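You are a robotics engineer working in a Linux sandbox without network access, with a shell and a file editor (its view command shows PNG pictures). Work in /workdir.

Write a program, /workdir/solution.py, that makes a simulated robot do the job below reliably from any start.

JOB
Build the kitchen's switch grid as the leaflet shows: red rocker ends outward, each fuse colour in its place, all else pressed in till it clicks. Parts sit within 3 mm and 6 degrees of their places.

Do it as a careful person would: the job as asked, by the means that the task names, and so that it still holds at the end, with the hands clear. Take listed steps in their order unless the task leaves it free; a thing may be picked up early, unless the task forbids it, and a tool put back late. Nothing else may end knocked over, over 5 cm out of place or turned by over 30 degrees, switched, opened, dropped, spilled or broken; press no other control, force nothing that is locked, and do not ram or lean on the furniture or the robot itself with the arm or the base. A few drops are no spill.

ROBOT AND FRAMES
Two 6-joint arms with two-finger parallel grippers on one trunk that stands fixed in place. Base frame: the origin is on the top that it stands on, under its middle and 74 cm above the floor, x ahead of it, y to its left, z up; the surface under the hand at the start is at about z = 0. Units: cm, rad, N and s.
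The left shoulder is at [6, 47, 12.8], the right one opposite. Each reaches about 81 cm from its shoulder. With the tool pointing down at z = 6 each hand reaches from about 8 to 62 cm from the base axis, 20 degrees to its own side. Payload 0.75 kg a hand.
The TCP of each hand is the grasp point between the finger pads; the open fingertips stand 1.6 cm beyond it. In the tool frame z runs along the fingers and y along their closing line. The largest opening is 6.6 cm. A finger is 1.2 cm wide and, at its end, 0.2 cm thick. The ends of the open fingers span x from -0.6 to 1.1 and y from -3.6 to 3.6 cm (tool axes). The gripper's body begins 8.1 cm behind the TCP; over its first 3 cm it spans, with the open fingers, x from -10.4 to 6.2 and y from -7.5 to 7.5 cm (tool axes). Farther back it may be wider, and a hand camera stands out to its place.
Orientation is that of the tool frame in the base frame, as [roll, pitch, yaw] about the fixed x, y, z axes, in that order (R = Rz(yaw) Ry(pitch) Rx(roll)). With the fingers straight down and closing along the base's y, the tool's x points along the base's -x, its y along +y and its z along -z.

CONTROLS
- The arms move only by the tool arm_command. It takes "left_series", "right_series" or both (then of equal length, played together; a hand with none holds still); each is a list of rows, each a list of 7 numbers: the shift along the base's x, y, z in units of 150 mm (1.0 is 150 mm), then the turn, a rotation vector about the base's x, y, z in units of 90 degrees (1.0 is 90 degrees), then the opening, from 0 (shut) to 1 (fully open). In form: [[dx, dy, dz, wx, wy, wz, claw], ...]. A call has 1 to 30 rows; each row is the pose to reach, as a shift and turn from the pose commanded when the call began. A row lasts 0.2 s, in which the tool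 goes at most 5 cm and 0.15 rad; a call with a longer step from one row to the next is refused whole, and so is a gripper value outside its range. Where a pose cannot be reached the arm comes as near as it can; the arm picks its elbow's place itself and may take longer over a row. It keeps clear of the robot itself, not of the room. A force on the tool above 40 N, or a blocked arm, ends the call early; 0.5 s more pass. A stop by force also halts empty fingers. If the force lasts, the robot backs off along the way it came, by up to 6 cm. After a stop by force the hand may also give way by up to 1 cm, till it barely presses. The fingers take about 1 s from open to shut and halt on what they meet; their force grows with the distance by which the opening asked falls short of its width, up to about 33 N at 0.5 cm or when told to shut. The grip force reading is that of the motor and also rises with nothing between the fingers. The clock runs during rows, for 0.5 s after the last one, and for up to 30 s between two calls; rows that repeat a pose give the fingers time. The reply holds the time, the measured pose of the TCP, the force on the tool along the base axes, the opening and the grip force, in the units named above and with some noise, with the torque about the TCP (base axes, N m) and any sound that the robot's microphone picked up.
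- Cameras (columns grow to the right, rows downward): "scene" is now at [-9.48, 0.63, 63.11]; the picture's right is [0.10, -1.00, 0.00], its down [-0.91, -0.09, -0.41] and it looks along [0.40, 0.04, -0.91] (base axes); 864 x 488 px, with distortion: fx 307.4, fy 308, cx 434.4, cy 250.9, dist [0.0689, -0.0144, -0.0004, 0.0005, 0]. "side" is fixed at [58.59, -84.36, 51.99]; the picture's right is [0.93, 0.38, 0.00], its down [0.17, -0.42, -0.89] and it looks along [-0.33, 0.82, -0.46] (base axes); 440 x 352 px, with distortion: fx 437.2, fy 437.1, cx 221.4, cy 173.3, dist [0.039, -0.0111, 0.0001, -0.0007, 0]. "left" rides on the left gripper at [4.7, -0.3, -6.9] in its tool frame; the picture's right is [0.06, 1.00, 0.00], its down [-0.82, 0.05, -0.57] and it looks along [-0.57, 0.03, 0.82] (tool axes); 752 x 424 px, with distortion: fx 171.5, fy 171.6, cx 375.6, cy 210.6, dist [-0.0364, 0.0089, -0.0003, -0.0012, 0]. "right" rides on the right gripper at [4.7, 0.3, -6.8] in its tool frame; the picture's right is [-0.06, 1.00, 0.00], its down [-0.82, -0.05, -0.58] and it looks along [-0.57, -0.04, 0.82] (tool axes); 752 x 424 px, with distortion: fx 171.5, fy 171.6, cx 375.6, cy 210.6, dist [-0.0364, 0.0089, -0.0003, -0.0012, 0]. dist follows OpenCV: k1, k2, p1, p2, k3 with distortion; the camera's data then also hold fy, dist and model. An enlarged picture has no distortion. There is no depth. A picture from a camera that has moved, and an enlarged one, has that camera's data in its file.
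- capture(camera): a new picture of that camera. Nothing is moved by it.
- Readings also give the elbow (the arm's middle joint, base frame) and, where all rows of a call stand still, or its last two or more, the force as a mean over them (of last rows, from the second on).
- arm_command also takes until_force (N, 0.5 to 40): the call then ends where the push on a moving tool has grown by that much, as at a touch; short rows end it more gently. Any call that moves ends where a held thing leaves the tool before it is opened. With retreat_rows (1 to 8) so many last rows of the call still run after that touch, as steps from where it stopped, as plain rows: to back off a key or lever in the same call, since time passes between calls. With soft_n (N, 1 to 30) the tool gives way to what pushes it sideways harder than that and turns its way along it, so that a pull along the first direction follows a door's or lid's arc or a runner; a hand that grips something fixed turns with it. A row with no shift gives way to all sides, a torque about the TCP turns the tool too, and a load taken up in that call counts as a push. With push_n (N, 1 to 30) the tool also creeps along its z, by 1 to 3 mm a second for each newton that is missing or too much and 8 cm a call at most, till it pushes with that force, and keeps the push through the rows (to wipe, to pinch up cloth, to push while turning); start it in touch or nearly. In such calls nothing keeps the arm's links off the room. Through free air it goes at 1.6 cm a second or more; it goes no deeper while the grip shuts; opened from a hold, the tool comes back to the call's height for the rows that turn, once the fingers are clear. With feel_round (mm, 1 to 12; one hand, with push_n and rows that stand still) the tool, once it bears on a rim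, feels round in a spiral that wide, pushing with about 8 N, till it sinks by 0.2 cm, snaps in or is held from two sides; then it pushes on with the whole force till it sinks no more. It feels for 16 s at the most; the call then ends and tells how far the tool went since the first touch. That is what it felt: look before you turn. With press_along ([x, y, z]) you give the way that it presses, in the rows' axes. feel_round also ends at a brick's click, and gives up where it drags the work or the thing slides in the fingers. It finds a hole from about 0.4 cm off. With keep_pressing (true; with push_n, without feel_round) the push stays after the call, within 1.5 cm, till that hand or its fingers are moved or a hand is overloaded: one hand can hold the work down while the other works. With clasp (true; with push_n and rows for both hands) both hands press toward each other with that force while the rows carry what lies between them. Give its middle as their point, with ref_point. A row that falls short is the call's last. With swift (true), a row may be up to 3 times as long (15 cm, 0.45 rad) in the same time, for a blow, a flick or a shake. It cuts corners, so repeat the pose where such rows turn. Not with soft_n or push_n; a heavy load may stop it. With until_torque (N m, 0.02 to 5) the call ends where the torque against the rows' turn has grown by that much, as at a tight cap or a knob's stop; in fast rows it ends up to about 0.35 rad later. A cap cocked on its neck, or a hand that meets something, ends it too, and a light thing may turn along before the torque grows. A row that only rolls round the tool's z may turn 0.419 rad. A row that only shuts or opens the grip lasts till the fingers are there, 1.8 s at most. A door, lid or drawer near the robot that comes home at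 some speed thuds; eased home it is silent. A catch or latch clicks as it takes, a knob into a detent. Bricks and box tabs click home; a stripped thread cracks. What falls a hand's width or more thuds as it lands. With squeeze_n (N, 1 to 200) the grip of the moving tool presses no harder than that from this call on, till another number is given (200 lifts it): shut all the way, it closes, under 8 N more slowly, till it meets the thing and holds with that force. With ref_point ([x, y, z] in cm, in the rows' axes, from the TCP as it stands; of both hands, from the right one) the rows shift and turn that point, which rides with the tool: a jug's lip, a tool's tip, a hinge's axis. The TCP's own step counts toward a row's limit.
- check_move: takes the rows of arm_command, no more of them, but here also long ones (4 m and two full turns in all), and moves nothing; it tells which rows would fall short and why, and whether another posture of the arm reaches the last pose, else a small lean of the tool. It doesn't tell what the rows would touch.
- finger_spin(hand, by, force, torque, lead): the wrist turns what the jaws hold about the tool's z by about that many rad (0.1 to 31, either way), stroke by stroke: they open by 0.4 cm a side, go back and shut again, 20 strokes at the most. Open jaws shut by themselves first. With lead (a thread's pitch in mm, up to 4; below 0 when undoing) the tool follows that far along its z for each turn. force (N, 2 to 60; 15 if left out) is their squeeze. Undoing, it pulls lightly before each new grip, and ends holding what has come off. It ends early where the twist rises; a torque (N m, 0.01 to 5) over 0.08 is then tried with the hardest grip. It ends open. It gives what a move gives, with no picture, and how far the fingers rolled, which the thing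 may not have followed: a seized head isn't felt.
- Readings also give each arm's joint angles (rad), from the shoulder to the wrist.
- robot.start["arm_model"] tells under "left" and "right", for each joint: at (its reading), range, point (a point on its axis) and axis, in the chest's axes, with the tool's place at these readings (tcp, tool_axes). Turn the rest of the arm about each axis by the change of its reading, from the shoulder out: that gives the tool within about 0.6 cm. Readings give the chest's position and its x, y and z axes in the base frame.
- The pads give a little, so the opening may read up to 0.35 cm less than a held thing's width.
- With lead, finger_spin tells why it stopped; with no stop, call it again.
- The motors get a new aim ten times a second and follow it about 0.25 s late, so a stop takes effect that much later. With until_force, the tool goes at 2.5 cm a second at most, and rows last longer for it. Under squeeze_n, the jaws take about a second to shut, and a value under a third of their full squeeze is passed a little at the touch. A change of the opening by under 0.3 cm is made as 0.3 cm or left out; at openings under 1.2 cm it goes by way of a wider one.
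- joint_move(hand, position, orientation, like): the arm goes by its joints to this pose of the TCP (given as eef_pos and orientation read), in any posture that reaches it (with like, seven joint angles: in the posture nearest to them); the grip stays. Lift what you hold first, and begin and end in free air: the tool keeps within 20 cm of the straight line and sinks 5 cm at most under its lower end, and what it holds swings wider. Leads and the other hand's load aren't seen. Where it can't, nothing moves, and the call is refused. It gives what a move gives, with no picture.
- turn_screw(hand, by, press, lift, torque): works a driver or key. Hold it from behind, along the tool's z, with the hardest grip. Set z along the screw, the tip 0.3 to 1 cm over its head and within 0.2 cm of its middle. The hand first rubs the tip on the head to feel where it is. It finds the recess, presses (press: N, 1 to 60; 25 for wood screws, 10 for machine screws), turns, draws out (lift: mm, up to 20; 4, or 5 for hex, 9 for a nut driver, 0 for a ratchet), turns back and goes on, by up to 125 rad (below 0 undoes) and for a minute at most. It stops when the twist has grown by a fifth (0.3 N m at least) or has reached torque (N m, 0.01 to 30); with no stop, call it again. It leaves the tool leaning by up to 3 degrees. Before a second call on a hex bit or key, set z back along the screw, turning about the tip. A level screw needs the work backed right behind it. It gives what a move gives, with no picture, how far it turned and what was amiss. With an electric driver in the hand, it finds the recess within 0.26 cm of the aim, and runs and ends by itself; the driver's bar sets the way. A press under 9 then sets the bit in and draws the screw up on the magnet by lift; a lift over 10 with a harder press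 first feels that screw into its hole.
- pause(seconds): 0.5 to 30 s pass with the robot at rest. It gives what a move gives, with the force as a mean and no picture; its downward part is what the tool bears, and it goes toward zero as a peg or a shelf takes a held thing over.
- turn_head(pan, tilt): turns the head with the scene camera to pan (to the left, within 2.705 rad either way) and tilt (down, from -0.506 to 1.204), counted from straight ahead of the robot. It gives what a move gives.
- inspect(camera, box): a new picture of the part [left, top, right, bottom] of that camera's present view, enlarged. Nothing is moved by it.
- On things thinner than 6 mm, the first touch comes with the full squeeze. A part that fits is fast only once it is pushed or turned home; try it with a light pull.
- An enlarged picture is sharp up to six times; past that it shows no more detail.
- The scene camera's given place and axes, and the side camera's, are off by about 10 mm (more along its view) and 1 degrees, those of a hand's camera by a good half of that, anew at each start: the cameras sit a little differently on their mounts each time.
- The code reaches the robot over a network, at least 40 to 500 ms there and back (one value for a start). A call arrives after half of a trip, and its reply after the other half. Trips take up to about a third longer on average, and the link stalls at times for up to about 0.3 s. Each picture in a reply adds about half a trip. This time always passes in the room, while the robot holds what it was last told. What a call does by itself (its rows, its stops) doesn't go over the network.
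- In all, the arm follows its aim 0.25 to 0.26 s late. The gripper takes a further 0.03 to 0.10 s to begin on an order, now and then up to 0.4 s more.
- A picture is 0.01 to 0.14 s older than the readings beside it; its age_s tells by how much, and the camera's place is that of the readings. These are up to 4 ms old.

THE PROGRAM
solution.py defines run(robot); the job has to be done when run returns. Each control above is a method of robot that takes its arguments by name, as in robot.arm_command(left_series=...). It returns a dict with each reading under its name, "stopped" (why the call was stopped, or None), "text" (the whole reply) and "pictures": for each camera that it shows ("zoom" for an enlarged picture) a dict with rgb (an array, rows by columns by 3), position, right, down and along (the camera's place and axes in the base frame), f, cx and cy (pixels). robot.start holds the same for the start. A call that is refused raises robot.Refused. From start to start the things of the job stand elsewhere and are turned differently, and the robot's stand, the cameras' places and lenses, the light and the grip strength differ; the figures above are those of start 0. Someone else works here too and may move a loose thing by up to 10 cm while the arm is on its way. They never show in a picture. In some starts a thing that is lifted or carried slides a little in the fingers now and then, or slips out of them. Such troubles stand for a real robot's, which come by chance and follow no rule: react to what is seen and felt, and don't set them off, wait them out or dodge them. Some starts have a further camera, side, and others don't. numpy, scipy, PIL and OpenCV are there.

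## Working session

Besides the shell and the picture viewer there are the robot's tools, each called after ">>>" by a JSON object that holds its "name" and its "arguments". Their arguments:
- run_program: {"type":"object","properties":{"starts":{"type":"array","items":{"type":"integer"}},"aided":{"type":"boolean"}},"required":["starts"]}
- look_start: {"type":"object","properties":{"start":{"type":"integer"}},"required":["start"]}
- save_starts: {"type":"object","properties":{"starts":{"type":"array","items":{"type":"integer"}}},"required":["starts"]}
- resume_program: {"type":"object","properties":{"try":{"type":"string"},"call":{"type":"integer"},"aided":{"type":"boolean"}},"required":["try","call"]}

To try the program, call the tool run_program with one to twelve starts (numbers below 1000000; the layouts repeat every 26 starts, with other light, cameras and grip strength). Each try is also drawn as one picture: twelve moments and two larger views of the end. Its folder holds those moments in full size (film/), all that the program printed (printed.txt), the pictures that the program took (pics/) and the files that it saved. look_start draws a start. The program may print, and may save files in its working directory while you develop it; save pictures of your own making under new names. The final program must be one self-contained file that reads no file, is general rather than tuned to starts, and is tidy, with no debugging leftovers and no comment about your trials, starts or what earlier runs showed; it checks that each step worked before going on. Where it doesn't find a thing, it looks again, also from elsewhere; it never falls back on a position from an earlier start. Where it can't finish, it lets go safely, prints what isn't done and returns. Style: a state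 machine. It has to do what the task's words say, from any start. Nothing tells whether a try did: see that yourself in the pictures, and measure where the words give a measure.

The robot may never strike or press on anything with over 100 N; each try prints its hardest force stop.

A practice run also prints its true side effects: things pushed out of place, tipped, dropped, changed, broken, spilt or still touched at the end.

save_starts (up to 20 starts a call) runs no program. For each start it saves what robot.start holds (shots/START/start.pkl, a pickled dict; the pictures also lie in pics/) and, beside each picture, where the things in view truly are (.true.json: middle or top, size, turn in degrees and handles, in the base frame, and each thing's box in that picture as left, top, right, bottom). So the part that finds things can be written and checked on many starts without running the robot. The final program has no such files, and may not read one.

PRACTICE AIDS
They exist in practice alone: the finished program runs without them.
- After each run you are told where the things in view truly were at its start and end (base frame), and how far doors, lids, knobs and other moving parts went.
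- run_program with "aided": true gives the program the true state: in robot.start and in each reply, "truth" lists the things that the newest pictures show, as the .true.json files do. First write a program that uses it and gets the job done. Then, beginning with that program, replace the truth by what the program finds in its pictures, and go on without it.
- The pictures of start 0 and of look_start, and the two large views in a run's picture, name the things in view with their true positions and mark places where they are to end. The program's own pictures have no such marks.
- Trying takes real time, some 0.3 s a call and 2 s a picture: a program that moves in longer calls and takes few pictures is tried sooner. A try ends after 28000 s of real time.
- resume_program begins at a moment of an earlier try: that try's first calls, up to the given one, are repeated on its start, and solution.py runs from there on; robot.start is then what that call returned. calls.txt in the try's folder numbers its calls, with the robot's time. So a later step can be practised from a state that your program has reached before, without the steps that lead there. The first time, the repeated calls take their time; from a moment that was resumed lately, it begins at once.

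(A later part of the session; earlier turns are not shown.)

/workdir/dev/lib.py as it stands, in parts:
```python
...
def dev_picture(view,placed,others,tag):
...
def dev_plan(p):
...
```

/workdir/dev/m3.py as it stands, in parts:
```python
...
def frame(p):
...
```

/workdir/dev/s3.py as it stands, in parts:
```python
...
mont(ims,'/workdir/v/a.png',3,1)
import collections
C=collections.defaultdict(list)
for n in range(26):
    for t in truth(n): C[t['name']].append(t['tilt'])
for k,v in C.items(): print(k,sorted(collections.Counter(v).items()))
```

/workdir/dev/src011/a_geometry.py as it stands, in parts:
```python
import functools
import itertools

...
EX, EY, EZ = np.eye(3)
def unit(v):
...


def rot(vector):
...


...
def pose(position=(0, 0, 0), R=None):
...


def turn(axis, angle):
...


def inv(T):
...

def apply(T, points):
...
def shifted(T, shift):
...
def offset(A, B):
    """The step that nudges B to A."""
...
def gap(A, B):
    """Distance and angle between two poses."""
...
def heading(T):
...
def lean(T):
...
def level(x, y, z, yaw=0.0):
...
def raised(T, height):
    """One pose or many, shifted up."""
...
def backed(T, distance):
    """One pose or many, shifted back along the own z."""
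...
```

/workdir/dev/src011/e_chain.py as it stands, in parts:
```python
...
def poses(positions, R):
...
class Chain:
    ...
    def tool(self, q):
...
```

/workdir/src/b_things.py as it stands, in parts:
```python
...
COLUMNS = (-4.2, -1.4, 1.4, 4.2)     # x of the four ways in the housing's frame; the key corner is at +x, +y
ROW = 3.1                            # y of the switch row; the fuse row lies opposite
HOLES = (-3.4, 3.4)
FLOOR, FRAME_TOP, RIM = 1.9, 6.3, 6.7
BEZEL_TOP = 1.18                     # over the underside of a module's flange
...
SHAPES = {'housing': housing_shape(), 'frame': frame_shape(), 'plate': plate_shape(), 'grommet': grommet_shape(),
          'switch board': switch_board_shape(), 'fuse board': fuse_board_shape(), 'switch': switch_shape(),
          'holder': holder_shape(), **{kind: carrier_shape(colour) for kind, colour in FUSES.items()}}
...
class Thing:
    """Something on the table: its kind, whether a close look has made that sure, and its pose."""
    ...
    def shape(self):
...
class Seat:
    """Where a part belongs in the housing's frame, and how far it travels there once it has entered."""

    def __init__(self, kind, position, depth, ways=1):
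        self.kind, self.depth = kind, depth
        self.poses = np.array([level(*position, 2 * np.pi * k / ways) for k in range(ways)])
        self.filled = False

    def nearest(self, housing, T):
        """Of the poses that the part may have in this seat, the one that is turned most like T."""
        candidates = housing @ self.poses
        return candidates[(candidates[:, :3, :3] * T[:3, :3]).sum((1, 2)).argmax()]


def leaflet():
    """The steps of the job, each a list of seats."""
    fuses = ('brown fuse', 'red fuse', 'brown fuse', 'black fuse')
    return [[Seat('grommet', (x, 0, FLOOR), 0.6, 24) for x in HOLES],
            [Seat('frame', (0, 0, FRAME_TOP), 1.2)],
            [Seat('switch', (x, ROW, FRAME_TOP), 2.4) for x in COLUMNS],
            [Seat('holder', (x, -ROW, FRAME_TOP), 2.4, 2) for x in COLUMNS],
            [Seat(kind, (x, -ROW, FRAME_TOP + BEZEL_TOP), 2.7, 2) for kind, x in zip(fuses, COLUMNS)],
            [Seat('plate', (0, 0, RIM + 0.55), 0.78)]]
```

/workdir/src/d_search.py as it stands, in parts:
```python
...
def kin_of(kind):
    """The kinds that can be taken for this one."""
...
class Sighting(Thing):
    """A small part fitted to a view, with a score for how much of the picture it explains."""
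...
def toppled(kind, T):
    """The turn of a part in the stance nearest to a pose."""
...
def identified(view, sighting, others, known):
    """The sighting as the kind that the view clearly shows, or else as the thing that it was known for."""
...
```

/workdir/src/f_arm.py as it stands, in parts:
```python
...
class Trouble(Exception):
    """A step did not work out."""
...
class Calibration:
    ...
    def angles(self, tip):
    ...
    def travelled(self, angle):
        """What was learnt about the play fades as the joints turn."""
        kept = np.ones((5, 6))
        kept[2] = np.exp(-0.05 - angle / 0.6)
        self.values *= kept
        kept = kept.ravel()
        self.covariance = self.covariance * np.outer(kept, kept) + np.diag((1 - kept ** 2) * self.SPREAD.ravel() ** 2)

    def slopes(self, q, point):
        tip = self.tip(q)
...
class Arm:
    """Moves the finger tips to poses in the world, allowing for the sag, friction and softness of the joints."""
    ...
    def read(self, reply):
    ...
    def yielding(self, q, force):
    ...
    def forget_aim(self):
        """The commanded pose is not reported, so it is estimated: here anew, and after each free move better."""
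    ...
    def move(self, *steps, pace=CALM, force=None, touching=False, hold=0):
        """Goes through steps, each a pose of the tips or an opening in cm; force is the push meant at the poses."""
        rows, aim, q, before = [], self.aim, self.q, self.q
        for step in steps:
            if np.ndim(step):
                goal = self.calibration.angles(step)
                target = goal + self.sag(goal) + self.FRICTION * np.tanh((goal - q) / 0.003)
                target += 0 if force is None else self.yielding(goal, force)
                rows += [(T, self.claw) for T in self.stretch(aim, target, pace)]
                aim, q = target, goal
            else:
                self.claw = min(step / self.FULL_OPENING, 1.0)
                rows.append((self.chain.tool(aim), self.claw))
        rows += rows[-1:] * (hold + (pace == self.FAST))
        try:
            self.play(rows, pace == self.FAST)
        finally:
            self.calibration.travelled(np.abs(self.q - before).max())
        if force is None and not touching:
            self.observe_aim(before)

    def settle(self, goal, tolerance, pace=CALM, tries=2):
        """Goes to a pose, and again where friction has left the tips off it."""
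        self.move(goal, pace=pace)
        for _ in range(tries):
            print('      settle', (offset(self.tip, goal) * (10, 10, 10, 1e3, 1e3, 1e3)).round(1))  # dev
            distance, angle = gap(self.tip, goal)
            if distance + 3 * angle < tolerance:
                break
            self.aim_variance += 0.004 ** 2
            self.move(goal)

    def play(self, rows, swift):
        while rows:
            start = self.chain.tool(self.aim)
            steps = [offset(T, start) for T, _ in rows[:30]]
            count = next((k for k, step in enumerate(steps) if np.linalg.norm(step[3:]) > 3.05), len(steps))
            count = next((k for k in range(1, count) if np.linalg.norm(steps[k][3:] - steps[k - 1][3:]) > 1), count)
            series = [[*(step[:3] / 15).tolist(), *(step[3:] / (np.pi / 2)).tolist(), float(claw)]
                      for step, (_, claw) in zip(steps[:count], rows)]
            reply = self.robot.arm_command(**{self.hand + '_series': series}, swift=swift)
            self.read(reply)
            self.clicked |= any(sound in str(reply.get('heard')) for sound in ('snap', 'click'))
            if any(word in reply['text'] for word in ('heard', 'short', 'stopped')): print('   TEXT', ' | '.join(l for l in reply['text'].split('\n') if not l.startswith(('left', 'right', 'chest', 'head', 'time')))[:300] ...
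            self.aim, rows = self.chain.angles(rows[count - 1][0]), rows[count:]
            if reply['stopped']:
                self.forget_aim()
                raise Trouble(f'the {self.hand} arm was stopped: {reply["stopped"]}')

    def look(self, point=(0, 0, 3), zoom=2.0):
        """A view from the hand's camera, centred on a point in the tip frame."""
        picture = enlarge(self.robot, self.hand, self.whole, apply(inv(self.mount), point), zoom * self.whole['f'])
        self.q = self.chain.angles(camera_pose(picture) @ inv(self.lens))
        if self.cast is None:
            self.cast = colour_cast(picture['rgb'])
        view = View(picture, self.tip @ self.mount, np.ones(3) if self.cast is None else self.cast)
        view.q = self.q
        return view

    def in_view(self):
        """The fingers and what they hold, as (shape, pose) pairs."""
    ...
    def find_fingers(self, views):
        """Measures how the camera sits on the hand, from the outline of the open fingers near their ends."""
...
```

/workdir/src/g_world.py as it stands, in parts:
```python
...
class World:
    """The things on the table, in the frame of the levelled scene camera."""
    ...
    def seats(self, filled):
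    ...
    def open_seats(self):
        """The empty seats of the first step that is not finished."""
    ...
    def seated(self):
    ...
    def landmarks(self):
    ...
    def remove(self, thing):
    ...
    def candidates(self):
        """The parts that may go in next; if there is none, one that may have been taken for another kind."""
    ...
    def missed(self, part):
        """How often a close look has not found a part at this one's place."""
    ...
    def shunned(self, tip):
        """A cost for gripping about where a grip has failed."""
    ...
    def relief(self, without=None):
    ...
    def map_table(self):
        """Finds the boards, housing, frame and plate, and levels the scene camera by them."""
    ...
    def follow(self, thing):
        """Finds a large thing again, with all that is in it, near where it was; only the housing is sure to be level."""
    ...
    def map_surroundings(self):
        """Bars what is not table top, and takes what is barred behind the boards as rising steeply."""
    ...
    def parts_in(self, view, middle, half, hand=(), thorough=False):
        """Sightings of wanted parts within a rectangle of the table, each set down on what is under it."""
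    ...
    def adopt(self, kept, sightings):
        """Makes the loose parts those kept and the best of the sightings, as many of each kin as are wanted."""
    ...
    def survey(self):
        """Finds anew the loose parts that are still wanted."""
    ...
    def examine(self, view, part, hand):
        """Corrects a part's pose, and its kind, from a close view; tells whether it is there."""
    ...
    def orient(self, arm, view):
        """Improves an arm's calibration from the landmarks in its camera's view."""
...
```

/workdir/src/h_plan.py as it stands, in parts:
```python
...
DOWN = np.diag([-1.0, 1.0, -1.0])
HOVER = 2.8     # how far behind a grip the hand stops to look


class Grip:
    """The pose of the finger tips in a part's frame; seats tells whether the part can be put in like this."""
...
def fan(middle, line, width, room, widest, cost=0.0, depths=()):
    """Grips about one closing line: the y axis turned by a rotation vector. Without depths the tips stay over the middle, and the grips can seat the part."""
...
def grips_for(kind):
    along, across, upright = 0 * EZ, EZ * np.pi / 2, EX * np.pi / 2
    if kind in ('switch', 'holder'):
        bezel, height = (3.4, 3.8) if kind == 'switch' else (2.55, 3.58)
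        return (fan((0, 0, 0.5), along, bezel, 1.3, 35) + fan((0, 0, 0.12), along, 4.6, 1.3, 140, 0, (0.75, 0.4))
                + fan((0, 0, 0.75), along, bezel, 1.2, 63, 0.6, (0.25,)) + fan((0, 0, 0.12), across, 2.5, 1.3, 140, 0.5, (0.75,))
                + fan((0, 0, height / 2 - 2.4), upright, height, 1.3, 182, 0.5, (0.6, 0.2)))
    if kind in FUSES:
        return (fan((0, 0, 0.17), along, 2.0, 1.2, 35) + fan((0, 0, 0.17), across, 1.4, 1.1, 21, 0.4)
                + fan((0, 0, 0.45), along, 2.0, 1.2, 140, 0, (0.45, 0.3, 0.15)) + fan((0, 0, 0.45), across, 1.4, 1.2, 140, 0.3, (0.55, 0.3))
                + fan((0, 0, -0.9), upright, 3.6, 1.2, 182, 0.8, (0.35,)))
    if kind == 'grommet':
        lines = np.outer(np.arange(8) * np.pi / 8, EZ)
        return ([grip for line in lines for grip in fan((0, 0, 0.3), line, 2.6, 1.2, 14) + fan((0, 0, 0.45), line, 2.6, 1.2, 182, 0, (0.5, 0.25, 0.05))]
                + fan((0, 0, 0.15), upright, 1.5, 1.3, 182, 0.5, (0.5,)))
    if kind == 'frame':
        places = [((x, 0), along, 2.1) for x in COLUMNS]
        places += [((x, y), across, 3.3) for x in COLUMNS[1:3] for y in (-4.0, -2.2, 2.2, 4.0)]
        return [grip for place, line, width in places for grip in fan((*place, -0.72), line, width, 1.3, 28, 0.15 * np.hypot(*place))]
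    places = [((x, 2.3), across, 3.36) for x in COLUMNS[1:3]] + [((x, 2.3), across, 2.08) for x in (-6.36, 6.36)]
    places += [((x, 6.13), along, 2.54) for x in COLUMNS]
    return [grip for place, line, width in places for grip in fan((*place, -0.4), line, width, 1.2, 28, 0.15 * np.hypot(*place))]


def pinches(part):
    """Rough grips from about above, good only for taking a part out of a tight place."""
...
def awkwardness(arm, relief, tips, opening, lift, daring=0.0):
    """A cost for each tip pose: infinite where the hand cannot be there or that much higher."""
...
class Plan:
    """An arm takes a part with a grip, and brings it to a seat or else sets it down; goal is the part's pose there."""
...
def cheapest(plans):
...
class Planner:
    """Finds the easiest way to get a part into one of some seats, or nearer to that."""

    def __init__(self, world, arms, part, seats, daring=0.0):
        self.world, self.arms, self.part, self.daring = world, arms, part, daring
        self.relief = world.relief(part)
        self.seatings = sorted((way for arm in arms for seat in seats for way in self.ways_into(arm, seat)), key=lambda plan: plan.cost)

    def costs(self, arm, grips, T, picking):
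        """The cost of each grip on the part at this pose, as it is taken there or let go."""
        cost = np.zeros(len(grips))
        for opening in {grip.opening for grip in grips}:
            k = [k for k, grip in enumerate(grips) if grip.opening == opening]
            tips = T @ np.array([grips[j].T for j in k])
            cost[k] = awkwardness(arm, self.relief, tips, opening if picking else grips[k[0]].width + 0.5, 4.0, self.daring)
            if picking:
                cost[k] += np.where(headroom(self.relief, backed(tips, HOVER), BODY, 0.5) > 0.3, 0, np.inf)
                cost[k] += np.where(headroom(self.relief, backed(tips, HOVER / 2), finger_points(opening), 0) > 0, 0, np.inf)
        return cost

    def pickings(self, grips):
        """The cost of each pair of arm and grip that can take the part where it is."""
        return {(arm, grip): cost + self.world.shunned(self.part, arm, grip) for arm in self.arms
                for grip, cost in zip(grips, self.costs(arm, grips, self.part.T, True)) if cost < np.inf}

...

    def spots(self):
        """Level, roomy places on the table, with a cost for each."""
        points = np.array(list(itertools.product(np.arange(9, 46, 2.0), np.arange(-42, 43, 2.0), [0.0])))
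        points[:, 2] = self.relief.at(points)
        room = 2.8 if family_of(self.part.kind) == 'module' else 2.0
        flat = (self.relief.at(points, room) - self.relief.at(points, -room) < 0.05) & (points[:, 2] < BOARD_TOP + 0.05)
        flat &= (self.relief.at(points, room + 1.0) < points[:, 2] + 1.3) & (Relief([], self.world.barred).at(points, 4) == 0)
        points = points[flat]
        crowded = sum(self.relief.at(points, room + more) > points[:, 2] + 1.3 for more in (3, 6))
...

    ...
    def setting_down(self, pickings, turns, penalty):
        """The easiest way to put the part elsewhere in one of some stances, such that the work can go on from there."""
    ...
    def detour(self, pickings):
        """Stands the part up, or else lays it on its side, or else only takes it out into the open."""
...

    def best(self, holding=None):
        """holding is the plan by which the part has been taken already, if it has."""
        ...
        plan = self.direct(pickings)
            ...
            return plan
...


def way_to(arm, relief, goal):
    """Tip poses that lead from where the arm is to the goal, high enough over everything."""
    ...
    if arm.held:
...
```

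```bash
cd /workdir; python - <<'EOF'
def sub(path, a, b):
    s=open(path).read(); assert s.count(a)==1, (path,a,s.count(a)); open(path,'w').write(s.replace(a,b))
def between(path, a, b, new):
    s=open(path).read(); i=s.index(a); j=s.index(b,i) if b else len(s); open(path,'w').write(s[:i]+new+s[j:])
H='src/h_plan.py'; F='src/f_arm.py'
sub(H,"return (fan((0, 0, 0.5), along, bezel, 1.3, 35) +","return (fan((0, 0, 0.5), along, bezel, min(1.3, 4.4 - bezel), 35) +")
between(H,'''    """Finds the easiest way to get a part into one of some seats''','    def costs','''    """Finds the easiest way to get a part into a seat, or nearer to that; daring narrows the margins."""

    def __init__(self, world, arms, part, daring=0.0):
        self.world, self.arms, self.part, self.daring = world, arms, part, daring
        self.relief = world.relief(part)
        self.seatings = sorted((way for arm in arms for way in self.ways_in(arm, grips_for(part.kind))), key=lambda plan: plan.cost)

''')
between(H,'    def pickings(','    def spots','''    def pickings(self, grips, hovering):
        """The cost of each pair of arm and grip that can take the part where it is."""
        costs = {(arm, grip): cost + self.world.shunned(self.part.T @ grip.T) for arm in self.arms
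                 for grip, cost in zip(grips, self.costs(arm, grips, self.part.T, True)) if cost < np.inf}
        for arm, grip in costs if hovering else ():
            costs[arm, grip] += 0 if arm is hovering and hovers_at(arm, self.part.T @ grip.T) else 1
        return costs

    def ways_in(self, arm, grips):
        grips, ways = [grip for grip in grips if grip.seats], []
        for seat in self.world.seats(False):
            short = seat.depth + 0.3 if seat.kind == 'plate' else 0.05
            for T in self.world.housing.T @ seat.poses if seat.kind == self.part.kind else ():
                costs = zip(grips, self.costs(arm, grips, raised(T, short), False))
                ways += [Plan(cost + grip.cost, arm, self.part, grip, T, seat) for grip, cost in costs if cost < np.inf]
        return ways

    def direct(self, pickings, seatings):
        due = self.world.open_seats()
        return cheapest(Plan(way.cost + pickings[way.arm, way.grip], way.arm, self.part, way.grip, way.goal, way.seat)
                        for way in seatings if (way.arm, way.grip) in pickings and way.seat in due)

''')
between(H,'    def best(self, holding','def way_to','''    def best(self, hovering=None):
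        """hovering is the arm that is over the part already, if one is."""
        pickings = self.pickings(grips_for(self.part.kind), hovering)
        plan = self.direct(pickings, self.seatings)
        if self.part.kind in World.LARGE or (plan and plan.cost < EASY):
            return plan
        return (cheapest([plan, self.detour(pickings)])
                or self.setting_down(self.pickings(pinches(self.part), hovering), [toppled(self.part.kind, self.part.T)], 8))

    def onward(self, arm, grip):
        """The way on for the part, which the arm holds like this."""
        pickings = {(arm, grip): 0.0}
        plan = self.direct(pickings, self.ways_in(arm, [grip]))
        return plan if plan or self.part.kind in World.LARGE else self.detour(pickings)


def hovers_at(arm, goal):
    distance, angle = gap(arm.tip, backed(goal, HOVER))
    return distance < 1.6 and angle < 0.3


def easiest(arms, relief, point, distance, yaws, opening):
    """An arm and a pose of its tips that points at a point from this distance and from about above."""
    turns = np.array([rot(EZ * yaw) @ rot(EY * slant) @ DOWN for yaw in yaws for slant in (0, -0.2, 0.2, -0.4, 0.4, -0.6, 0.6)])
    tips = backed(poses(point, turns), distance)
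    costs = np.array([awkwardness(arm, relief, raised(tips, 0.9), opening, 2.0, 0.5) + 2 * np.abs(tips[:, 2, 0]) for arm in arms])
    if costs.min() == np.inf:
        return None, None
    row, column = np.unravel_index(costs.argmin(), costs.shape)
    return arms[row], tips[column]


''')
sub(H,"HOVER = 2.8     # how far behind a grip the hand stops to look\n","HOVER = 2.8     # how far behind a grip the hand stops to look\nEASY = 3.0      # for a plan that costs less, no better one is sought\n")
sub(F,'''                target += 0 if force is None else self.yielding(goal, force)
''','''                target += 0 if force is None else self.yielding(goal, force)
                target = np.where((np.abs(goal - q) < 0.0015) & (np.abs(target - aim) < self.FRICTION), aim, target)
''')
between(F,'    def play(','    def look','''    def command(self, series, **options):
        reply = self.robot.arm_command(**{self.hand + '_series': series}, **options)
        self.read(reply)
        self.clicked |= any(sound in str(reply.get('heard')) for sound in ('snap', 'click'))
        if options.get('feel_round') or any(word in reply['text'] for word in ('heard', 'short', 'stopped')): print('   TEXT', ' | '.join(l for l in reply['text'].split('\\n') if not l.startswith(('left', 'right', 'chest', 'head', 'time')))[:300])  # dev
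        return reply['stopped']

    def play(self, rows, swift):
        while rows:
            start = self.chain.tool(self.aim)
            steps = [offset(T, start) for T, _ in rows[:30]]
            count = next((k for k, step in enumerate(steps) if np.linalg.norm(step[3:]) > 3.05), len(steps))
            count = next((k for k in range(1, count) if np.linalg.norm(steps[k][3:] - steps[k - 1][3:]) > 1), count)
            stopped = self.command([[*(step[:3] / 15).tolist(), *(step[3:] / (np.pi / 2)).tolist(), float(claw)]
                                    for step, (_, claw) in zip(steps[:count], rows)], swift=swift)
            self.aim, rows = self.chain.angles(rows[count - 1][0]), rows[count:]
            if stopped:
                self.forget_aim()
                raise Trouble(f'the {self.hand} arm was stopped: {stopped}')

    def feel_round(self, reach_mm, push):
        """Rubs what is held round on a rim till it sinks in."""
        self.command([[0, 0, 0, 0, 0, 0, float(self.claw)]] * 2, feel_round=reach_mm, push_n=push, press_along=[0, 0, -1])
        self.forget_aim()

''')
sub(F,'''        self.covariance = self.covariance * np.outer(kept, kept) + np.diag((1 - kept ** 2) * self.SPREAD.ravel() ** 2)
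''','''        self.covariance = self.covariance * np.outer(kept, kept) + np.diag((1 - kept ** 2) * self.SPREAD.ravel() ** 2)
        self.covariance[[18, 19], [18, 19]] += angle * 0.015 ** 2
''')
EOF
cat > src/i_job.py <<'EOF'


# ---------------------------------------------------------------- the job

def pointing_down(x, y, z, yaw=0.0, slant=0.0):
    return pose((x, y, z), rot(EZ * yaw) @ rot(EY * slant) @ DOWN)


class Job:
    """A state machine: each state is a method that does one step, checks it and returns the next state."""

    PATIENCE = 110    # so many states may pass without a part going home

    def __init__(self, robot):
        self.robot = robot
        self.arms = [Arm(robot, hand) for hand in ('left', 'right')]
        self.world = World(robot, self.arms)
        self.plan = self.lost_at = None
        self.after_trouble, self.visits = self.begin, collections.Counter()

    def step(self, state):
        if sum(self.visits.values()) == self.PATIENCE or self.visits[self.after_trouble.__name__] == 12:
            self.visits.clear()
            state = self.give_up
        self.visits[state.__name__] += 1
        try:
            return state()
        except Exception as trouble:
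            print(f'{state.__name__}: {trouble}')
            dev_trouble(trouble)  # dev
            return {self.give_up: self.finish, self.finish: None}.get(state, self.after_trouble)

    # ------------------------------------------------------------ helpers

    @property
    def arm(self):
        return self.plan.arm

    def tip_for(self, height=0.0):
        """The pose of the tips that has the held part this high over its goal."""
        return raised(self.plan.goal, height) @ inv(self.arm.held.T)

    def place_of_foot(self):
        """How far the held part's foot is from where it is to end."""
        foot = (0, 0, self.arm.held.shape.low[2])
        return apply(self.arm.tip @ self.arm.held.T, foot) - apply(self.plan.goal, foot)

    def travel(self, arm, goal, opening=None):
        for other in self.arms:
            if other is not arm:
                self.park(other)
        way = way_to(arm, self.world.relief(), goal)
        if opening is not None:
            arm.claw = min(opening / arm.FULL_OPENING, 1.0)
        arm.move(*way, pace=arm.FAST)

    def park(self, arm):
        rest = pointing_down(24, 45 * arm.side, 24)
        if gap(arm.tip, rest)[0] > 4:
            arm.move(*(way_to(arm, self.world.relief(), rest) if self.world.stands else [rest]), pace=arm.FAST)

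    def look(self, arm, point, zoom=1.8):
        view = arm.look(apply(inv(arm.tip), point), zoom)
        self.world.orient(arm, view)
        return view

    def still_holds(self):
        """Tells whether the part is between the fingers, and notes where it fell if not."""
        arm, held = self.arm, self.arm.held
        if arm.width < 0.6:
            arm.held, self.lost_at = None, arm.tip[:3, 3] * (1, 1, 0)
            if held.kind in World.LARGE:
                T = arm.tip @ held.T
                self.world.add(Thing(held.kind, level(*T[:2, 3], 2.5, heading(T))))
        return arm.held is not None

    def check_hold(self, view):
        """Measures how the part sits in the fingers, and tells whether that is as planned."""
        arm, held, grip = self.arm, self.arm.held, self.plan.grip
        if not self.still_holds():
            raise Trouble(f'the {held.kind} has slipped out')
        others = [arm.in_view()[0], *self.world.landmarks(), *self.world.loose]
        axes = np.kron(np.eye(2), arm.tip[:3, :3])
        give = axes @ np.diag(np.power((0.35, 0.1, 0.35, 0.05, 0.15, 0.05), -2.0)) @ axes.T
        best = Sighting(view, held.kind, arm.tip @ held.T, others, 0.4, give)
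        if best.fit.support < 0.45 or gap(best.T, arm.tip @ held.T)[0] > 0.2 or grip.rough:
            slides = [pose((x, 0, z), rot(EY * angle)) for x, z, angle in (
                (-0.4, 0, 0), (0.4, 0, 0), (0, 0, 0.4), (0, 0, -0.3), (0, 0, -0.15), (0, 0, 0.15), (0, 0, -0.4), (0, 0, 0.4))]
            slides[2:4] = pose((0, 0, 0.4)), pose((0, 0, -0.3))
            best = max([best, *(Sighting(view, held.kind, arm.tip @ T @ held.T, others, 0.4, give) for T in slides)], key=lambda s: s.score)
        if len(kin_of(held.kind)) > 1 and not held.sure:
            best = identified(view, best, others, Thing(held.kind, best.T))
        fit = Fit(view, [best], best.T, others, (3, 2, 2), give)
        print('    hold sup %.2f n %d q%.2f' % (fit.support, fit.count, best.quality), (offset(inv(arm.tip) @ fit.T, held.T) * (10, 10, 10, 57, 57, 57)).round(1))  # dev
        dev_picture(view, [(best.shape, fit.T), *self.world.landmarks()], others[:1], 'hold')  # dev
        seen = fit.support > 0.22
        if seen:
            arm.held = Thing(best.kind, inv(arm.tip) @ fit.T, held.sure or best.sure)
        distance, angle = gap(inv(arm.held.T), grip.T)
        if seen and arm.held.kind == held.kind and distance < 0.55 and angle < 0.2:
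            return True
        self.plan.grip = Grip(inv(arm.held.T), grip.width, grip.opening - grip.width, 0, grip.seats and seen)
        return False

    def sight_seat(self, view):
        """Corrects the goal by the housing as this view shows it, and tells whether it does."""
        world, plan = self.world, self.plan
        others = [*self.arm.in_view(), *world.loose]
        fit = Fit(view, [world.housing, *world.seated()], world.housing.T, others, (8, 5, 3, 2), (0.3, 0.3, 0.05, 0.004, 0.004, 0.02))
        print('    housing sup %.2f n %d' % (fit.support, fit.count), (offset(fit.T, world.housing.T) * (10, 10, 10, 57, 57, 57)).round(1))  # dev
        seen = fit.support > 0.22 and fit.count > 60
        if seen:
            plan.goal = plan.seat.nearest(fit.T, plan.goal)
            world.housing.T = level(*fit.T[:2, 3], 0, heading(fit.T))
        return seen

    def push(self, goal):
        """Pushes straight down at a pose of the tips, harder and harder, till something clicks."""
        arm, force, more = self.arm, 0.0, 7.0
        with contextlib.suppress(Trouble):
            while not arm.clicked and more > 1.5 and force < 36 and arm.tip[2, 3] > goal[2, 3] - 0.5:
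                force += more
                arm.move(goal, force=-force * EZ, pace=arm.SLOW)
                more = min(7.0, (37 - np.linalg.norm(arm.force)) / 1.4)
                print('    push %d' % force, (offset(arm.tip, goal) * (10, 10, 10, 57, 57, 57)).round(1), arm.force, arm.width)  # dev

    def let_go(self, room=0.7):
        arm = self.arm
        arm.held = None
        arm.move(arm.tip, arm.tip, min(arm.width + room, 6.6), raised(backed(arm.tip, 1.0), 2.2), touching=True)

    def fill_seat(self):
        self.plan.seat.filled = True
        self.visits.clear()
        return self.choose

    # ------------------------------------------------------------ states: getting ready

    def begin(self):
        """Clears the view and maps the table; each new try is made with the head turned otherwise."""
        for arm in self.arms:
            self.park(arm)
        self.robot.turn_head(pan=0.08 * (self.visits['begin'] // 2) * (-1) ** self.visits['begin'], tilt=1.0)
        self.world.map_table()
        self.world.map_surroundings()
        self.world.survey()
        self.after_trouble = self.calibrate
        return self.calibrate

    def calibrate(self):
        """Measures, from a few poses over the table, where each hand's camera and fingers truly are."""
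        for arm in self.arms[::-1]:
            views, shift = [], 2.0 * (self.visits['calibrate'] - 1)
            for x, y, yaw, slant in ((26, 27, -0.3, 0), (24, 20, -1.8, 0.35), (24, 22, 0.7, -0.45), (21, 14, -0.6, 0)):
                self.travel(arm, pointing_down(x, (y + shift) * arm.side, 15, yaw * arm.side, slant), arm.FULL_OPENING)
                views.append(arm.look((0, 0, 4), 1.5))
            arm.find_fingers(views)
            oriented = 0
            for view in views:
                arm.calibration.travelled(1.5)
                oriented += self.world.orient(arm, view)
            if oriented < 2:
                raise Trouble(f'the {arm.hand} camera does not show the boards')
        self.after_trouble = self.recover
        return self.choose

    # ------------------------------------------------------------ states: fetching a part

    def choose(self):
        """Picks the part to go on with, and plans its way."""
        if not self.world.open_seats():
            return self.finish
        parts = self.world.candidates()
        if not parts:
            return self.search
        for daring in (0.0, 0.5, 1.0):
            self.plan = None
            for part in parts:
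                if not self.plan or self.plan.cost > EASY:
                    self.plan = cheapest([self.plan, Planner(self.world, self.arms, part, daring).best()])
            if self.plan:
                return self.approach
        return self.look_closer

    def look_closer(self):
        """No part can be taken as it was seen from afar, so one is looked at from near."""
        parts = self.world.candidates()
        part = parts[self.visits['look_closer'] % len(parts)]
        arm, tip = easiest(self.arms, self.world.relief(), part.middle, 7, self.visits['look_closer'] + np.arange(3) / 2, 6.6)
        if arm:
            self.travel(arm, tip, 6.6)
            if not self.world.examine(self.look(arm, part.middle), part, arm.in_view()):
                self.world.misses.append(part.middle)
                raise Trouble(f'the {part.kind} is not where it was')
        return self.choose

    def approach(self):
        """Hovers over the part, takes a close look at it and adapts the plan to that."""
        plan, arm, part, world = self.plan, self.arm, self.plan.part, self.world
        dev_plan(plan)  # dev
        self.travel(arm, backed(part.T @ plan.grip.T, HOVER), plan.grip.opening)
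        kind, before = part.kind, part.T
        if not world.examine(self.look(arm, part.middle), part, arm.in_view()):
            world.misses.append(part.middle)
            part.sure = False
            if world.missed(part) != 2:
                raise Trouble(f'the {kind} is not where it was')
        distance, angle = gap(part.T, before)
        if part.kind == kind and distance < 0.35 and angle < 0.1:
            return self.grasp
        if all(seat.kind != part.kind for seat in world.open_seats()):
            return self.choose
        self.plan = Planner(world, self.arms, part).best(arm) or Planner(world, self.arms, part, 0.5).best(arm)
        if not self.plan:
            return self.choose
        goal = part.T @ self.plan.grip.T
        if not hovers_at(self.arm, goal):
            if self.visits['approach'] < 3 * (self.visits['grasp'] + 1):
                return self.approach
            self.travel(self.arm, backed(goal, HOVER), self.plan.grip.opening)
        dev_plan(self.plan)  # dev
        return self.grasp

    def grasp(self):
        """Takes the part, and checks by the opening that it is held as meant."""
        plan, arm, part, grip = self.plan, self.arm, self.plan.part, self.plan.grip
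        goal, width = part.T @ grip.T, None
        self.world.fumbles.append(goal)
        arm.move(grip.opening, backed(goal, HOVER - 0.8))
        arm.move(goal, touching=True)
        print('    landed', (offset(inv(goal) @ arm.tip, np.eye(4)) * (10, 10, 10, 57, 57, 57)).round(1), arm.force)  # dev
        for _ in range(2):
            aside, across, deeper = apply(inv(goal), arm.tip[:3, 3])
            if deeper > -0.5 and max(abs(aside) / 0.25, abs(across) / 0.35, -deeper / 0.13, deeper / 0.3) > 1:
                arm.correct(goal)
                print('    again ', (offset(inv(goal) @ arm.tip, np.eye(4)) * (10, 10, 10, 57, 57, 57)).round(1), arm.force)  # dev
        if apply(inv(goal), arm.tip[:3, 3])[2] > -0.4:
            arm.move(0.0, hold=1)
            width = arm.width
            print('    width %.2f of %.2f' % (arm.width, grip.width), (offset(inv(goal) @ arm.tip, np.eye(4)) * (10, 10, 10, 57, 57, 57)).round(1))  # dev
        if width is None or not (0.7 if grip.rough else grip.width - 0.4) < width < grip.width + 0.3:
            part.sure = False
            arm.move(grip.opening, backed(arm.tip, HOVER), touching=True)
            return self.choose
        self.world.fumbles.pop()
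        self.world.remove(part)
        arm.held = Thing(part.kind, inv(grip.T), part.sure)
        arm.held.T = shifted(arm.held.T, offset(inv(arm.tip) @ part.T, arm.held.T)[:3] * (1, 0, 1))
        self.visits['replan'] = self.visits['line_up'] = 0
        return self.line_up if plan.seat else self.set_down

    def replan(self):
        """Finds a new way for the part that is in the hand; if there is none, it goes back where it was."""
        arm, grip, part = self.arm, self.plan.grip, Thing(self.arm.held.kind, self.plan.part.T)
        plans = (Planner(self.world, self.arms, part, daring).onward(arm, grip) for daring in (0.0, 0.5, 1.0))
        self.plan = next(filter(None, plans), Plan(0, arm, part, grip, part.T))
        dev_plan(self.plan)  # dev
        return self.line_up if self.plan.seat else self.set_down

    def set_down(self):
        """Puts the part on the table, to take it again in a better way."""
        plan, arm = self.plan, self.arm
        self.travel(arm, self.tip_for(2.5))
        if not self.check_hold(self.look(arm, arm.tip[:3, 3], 1.6)) and self.visits['replan'] < 2:
            return self.replan
        arm.move(self.tip_for(0.6))
        arm.move(self.tip_for(), force=-1.5 * EZ, pace=arm.SLOW)
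        print('    down', (offset(arm.tip, self.tip_for()) * (10, 10, 10, 57, 57, 57)).round(1), arm.force)  # dev
        T = arm.tip @ arm.held.T
        self.world.add(Thing(arm.held.kind, pose((*T[:2, 3], plan.goal[2, 3]), plan.goal[:3, :3]), arm.held.sure))
        self.let_go(plan.grip.opening - plan.grip.width + 0.3)
        return self.choose

    # ------------------------------------------------------------ states: putting a part in

    def line_up(self):
        """Brings the part to just over its seat, by sight."""
        plan, arm, seat = self.plan, self.arm, self.plan.seat
        if self.visits['line_up'] > 4:
            plan.grip = Grip(inv(arm.held.T), plan.grip.width, plan.grip.opening - plan.grip.width, 0, False)
            return self.replan
        large, low = seat.kind in World.LARGE, seat.depth + 0.35
        height = seat.depth + (RIM - FLOOR + 0.8 if seat.kind == 'grommet' else 1.7)
        hover = self.tip_for(height)
        if large:
            aside = unit(hover[:3, 1] * (1, 1, 0))
            self.travel(arm, shifted(hover, 11 * aside * np.sign(aside @ (arm.chain.shoulder - hover[:3, 3])) + 0.5 * EZ))
            if not self.sight_seat(self.look(arm, arm.tip[:3, 3], 1.0)):
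                raise Trouble('the housing is not where it was')
            arm.move(self.tip_for(height))
        else:
            self.travel(arm, hover)
        for _ in range(5):
            view = self.look(arm, raised(plan.goal, seat.depth)[:3, 3], 1.3 if large or seat.kind == 'grommet' else 1.8)
            if not self.check_hold(view):
                return self.replan
            if not self.sight_seat(view) and not large:
                raise Trouble('the housing is not where it was')
            print('    over', (offset(arm.tip @ arm.held.T, raised(plan.goal, height)) * (10, 10, 10, 57, 57, 57)).round(1))  # dev
            in_line = np.hypot(*self.place_of_foot()[:2]) < 0.3 and gap(arm.tip, self.tip_for())[1] < (0.02 if large else 0.04)
            if in_line and height == low:
                break
            height = low if in_line or not large else height
            arm.move(self.tip_for(height))
        return self.lay_plate if seat.kind == 'plate' else self.insert

    def insert(self):
        """Lowers the part into its seat; where it lands on the rim, it is lifted and aimed again."""
        arm, seat, bias = self.arm, self.plan.seat, np.zeros(3)
        arm.clicked = False
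        for attempt in range(3):
            for force in (2.0, 7.0):
                arm.move(shifted(self.tip_for(seat.depth - 0.5), bias), force=-force * EZ, pace=arm.SLOW)
                miss = self.place_of_foot()
                print('    peck', attempt, force, (miss * 10 - (0, 0, 10 * seat.depth)).round(1), arm.force)  # dev
                if miss[2] < seat.depth - 0.3:
                    return self.push_home
                if np.hypot(*miss[:2]) > 0.27:
                    break
            if attempt == 2:
                arm.feel_round(5, 8)
                print('    felt', (self.place_of_foot() * 10 - (0, 0, 10 * seat.depth)).round(1), arm.force)  # dev
                if self.place_of_foot()[2] < seat.depth - 0.3:
                    return self.push_home
            bias -= 0.6 * miss * (1, 1, 0)
            arm.move(shifted(self.tip_for(seat.depth + 0.35), bias))
        return self.line_up

    def push_home(self):
        """Pushes the part in with the fingers that hold it."""
        arm, seat = self.arm, self.plan.seat
        self.push(self.tip_for())
        height = self.place_of_foot()[2]
        if not -0.45 < height < seat.play and not (arm.clicked and height < 1.0):
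            arm.move(raised(arm.tip, seat.depth + 0.6 - height), touching=True)
            return self.line_up
        self.let_go()
        return self.fill_seat() if arm.clicked else self.check_seat

    def lay_plate(self):
        """The fingers reach through the plate's windows, so it is only started on the bezels and then let fall."""
        arm, seat = self.arm, self.plan.seat
        arm.clicked = False
        arm.move(self.tip_for(seat.depth - 0.3), force=-2.0 * EZ, pace=arm.SLOW)
        print('    peck', (self.place_of_foot() * 10 - (0, 0, 10 * seat.depth)).round(1), arm.force)  # dev
        for _ in range(2):  # dev
            view = self.look(arm, arm.tip[:3, 3], 1.3); self.check_hold(view); self.sight_seat(view)  # dev
            print('    plate', (offset(arm.tip @ arm.held.T, raised(self.plan.goal, seat.depth)) * (10, 10, 10, 57, 57, 57)).round(1), arm.force)  # dev
            if _ == 0: arm.feel_round(4, 9)  # dev
        self.let_go(0.5)
        return self.check_seat

    def check_seat(self):
        """Looks whether a part that has not clicked is in its seat."""
        plan, arm, seat = self.plan, self.arm, self.plan.seat
        view = arm.look(apply(inv(arm.tip), plan.goal[:3, 3]), 1.2 if seat.kind in World.LARGE else 1.8)
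        others, spread = [*arm.in_view(), *self.world.landmarks()], (0.3, 0.3, 0.5, 0.05, 0.05, 0.05)
        part = max((Sighting(view, seat.kind, raised(plan.goal, height), others, 0.4, spread) for height in (0, 0.4, 0.8)), key=lambda s: s.score)
        step = offset(part.T, plan.goal)
        print('    seat sup %.2f q%.2f' % (part.fit.support, part.quality), (step * (10, 10, 10, 57, 57, 57)).round(1))  # dev
        dev_picture(view, [part], others, 'seat')  # dev
        if part.fit.support < 0.2 or np.hypot(*step[:2]) > 0.4 or step[2] > seat.play or lean(part.T) > 0.1:
            self.world.add(Thing(seat.kind, part.T))
            return self.choose
        return self.press if self.visits['press'] < 2 else self.fill_seat()

    def press(self):
        """Presses the part home with the shut fingers."""
        plan, arm, kind = self.plan, self.arm, self.plan.seat.kind
        point = {'switch': (0, -1.45, BEZEL_TOP), 'holder': (0, 1.08, BEZEL_TOP)}.get(kind, (0, 0, SHAPES[kind].high[2]))
        _, goal = easiest([arm], self.world.relief(), apply(plan.goal, point), 0, heading(plan.goal) + np.array([0, np.pi]), 0.0)
        goal = pose(apply(plan.goal, point), (arm.tip if goal is None else goal)[:3, :3])
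        goal = raised(goal, 0.5 * abs(goal[2, 0]))
        arm.move(0.0, raised(goal, 2.5))
        arm.settle(raised(goal, 1.1), 0.2)
        self.push(goal)
        arm.move(raised(arm.tip, 3.0), 4.0, touching=True)
        return self.fill_seat() if arm.clicked else self.check_seat

    # ------------------------------------------------------------ states: after trouble, and at the end

    def recover(self):
        """Takes the hands out of the way and looks at everything again."""
        for arm in self.arms:
            if arm.tip[2, 3] < 12:
                arm.move(*([] if arm.held else [min(arm.width + 0.8, 6.6)]), raised(arm.tip, 3.5), touching=True)
            if arm.held:
                arm.move(0.0, hold=1)
                self.still_holds()
            self.park(arm)
        for thing in list(self.world.large.values()):
            if 'board' not in thing.kind and not self.world.follow(thing):
                print(f'the {thing.kind} is not to be seen')
        if any(arm.held for arm in self.arms):
            return self.replan
        self.world.survey()
        return self.choose

    def search(self):
        """Looks with the hands' cameras for parts that the scene camera does not show."""
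        world, housing = self.world, self.world.housing.T[:3, 3]
        points = [housing, housing + (12, 0, 0), *((x, y, 0) for y in (18, -18, 36, -36, 0) for x in (40, 18))]
        for point in np.array(points if self.lost_at is None else [self.lost_at, *points], float):
            arm, tip = easiest(self.arms, world.relief(), point, 15, self.visits['search'] - 1 + np.array([0, 0.8, -0.8]), 6.6)
            if arm:
                self.travel(arm, tip, 6.6)
                world.adopt(world.loose, world.parts_in(self.look(arm, point, 1.7), point[:2], (13, 13), arm.in_view(), True))
                if world.candidates():
                    return self.choose
        raise Trouble(f'no {world.open_seats()[0].kind} is to be found')

    def give_up(self):
        """Sets down what is in a hand."""
        if any(arm.held for arm in self.arms):
            self.plan = Plan(0, self.arm, self.plan.part, self.plan.grip, self.plan.part.T)
            self.visits['replan'] = self.PATIENCE + 1
            self.set_down()
        return self.finish

    def finish(self):
        missing = [seat.kind for seat in self.world.seats(False)]
        print('not in place: ' + ', '.join(missing) if missing else 'the switch grid is built')
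        for arm in self.arms:
            self.park(arm)


def run(robot):
    cv2.setNumThreads(1)
    job = Job(robot)
    state = job.begin
    while state:
        state = job.step(state)
EOF
python - <<'EOF'
def sub(path, a, b):
    s=open(path).read(); assert s.count(a)==1, (path,a,s.count(a)); open(path,'w').write(s.replace(a,b))
def between(path, a, b, new):
    s=open(path).read(); i=s.index(a); j=s.index(b,i) if b else len(s); open(path,'w').write(s[:i]+new+s[j:])
sub('src/a_geometry.py',"import functools\n","import collections\nimport contextlib\nimport functools\n")
between('src/i_job.py',"            slides = [pose((x, 0, z)","            best = max([best, *(Sighting(view, held","""            slides = [*map(pose, (0.4 * EX, -0.4 * EX, 0.4 * EZ, -0.3 * EZ)), *(turn(EY, angle) for angle in (-0.4, -0.15, 0.15, 0.4))]
""")
sub('src/b_things.py','''    """Where a part belongs in the housing's frame, and how far it travels there once it has entered."""

    def __init__(self, kind, position, depth, ways=1):
        self.kind, self.depth = kind, depth
''','''    """Where a part belongs in the housing's frame.

    depth is how far the part travels once it has entered, play how high it may stand before it is pressed home."""

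    def __init__(self, kind, position, depth, play, ways=1):
        self.kind, self.depth, self.play = kind, depth, play
''')
between('src/b_things.py',"    return [[Seat('grommet'",None,"""    return [[Seat('grommet', (x, 0, FLOOR), 0.6, 0.3, 24) for x in HOLES],
            [Seat('frame', (0, 0, FRAME_TOP), 1.2, 0.45)],
            [Seat('switch', (x, ROW, FRAME_TOP), 2.4, 0.9) for x in COLUMNS],
            [Seat('holder', (x, -ROW, FRAME_TOP), 2.4, 0.9, 2) for x in COLUMNS],
            [Seat(kind, (x, -ROW, FRAME_TOP + BEZEL_TOP), 2.7, 0.9, 2) for kind, x in zip(fuses, COLUMNS)],
            [Seat('plate', (0, 0, RIM + 0.55), 0.78, 0.55)]]
""")
between('src/f_arm.py','    def settle(','    def command','''    def correct(self, goal):
        """Goes to a pose again after friction has left the tips off it."""
        self.aim_variance += 0.004 ** 2
        self.move(goal)

    def settle(self, goal, tolerance):
        self.move(goal)
        for _ in range(2):
            if gap(self.tip, goal)[0] > tolerance:
                self.correct(goal)

''')
EOF
```

```text
(no output)
```

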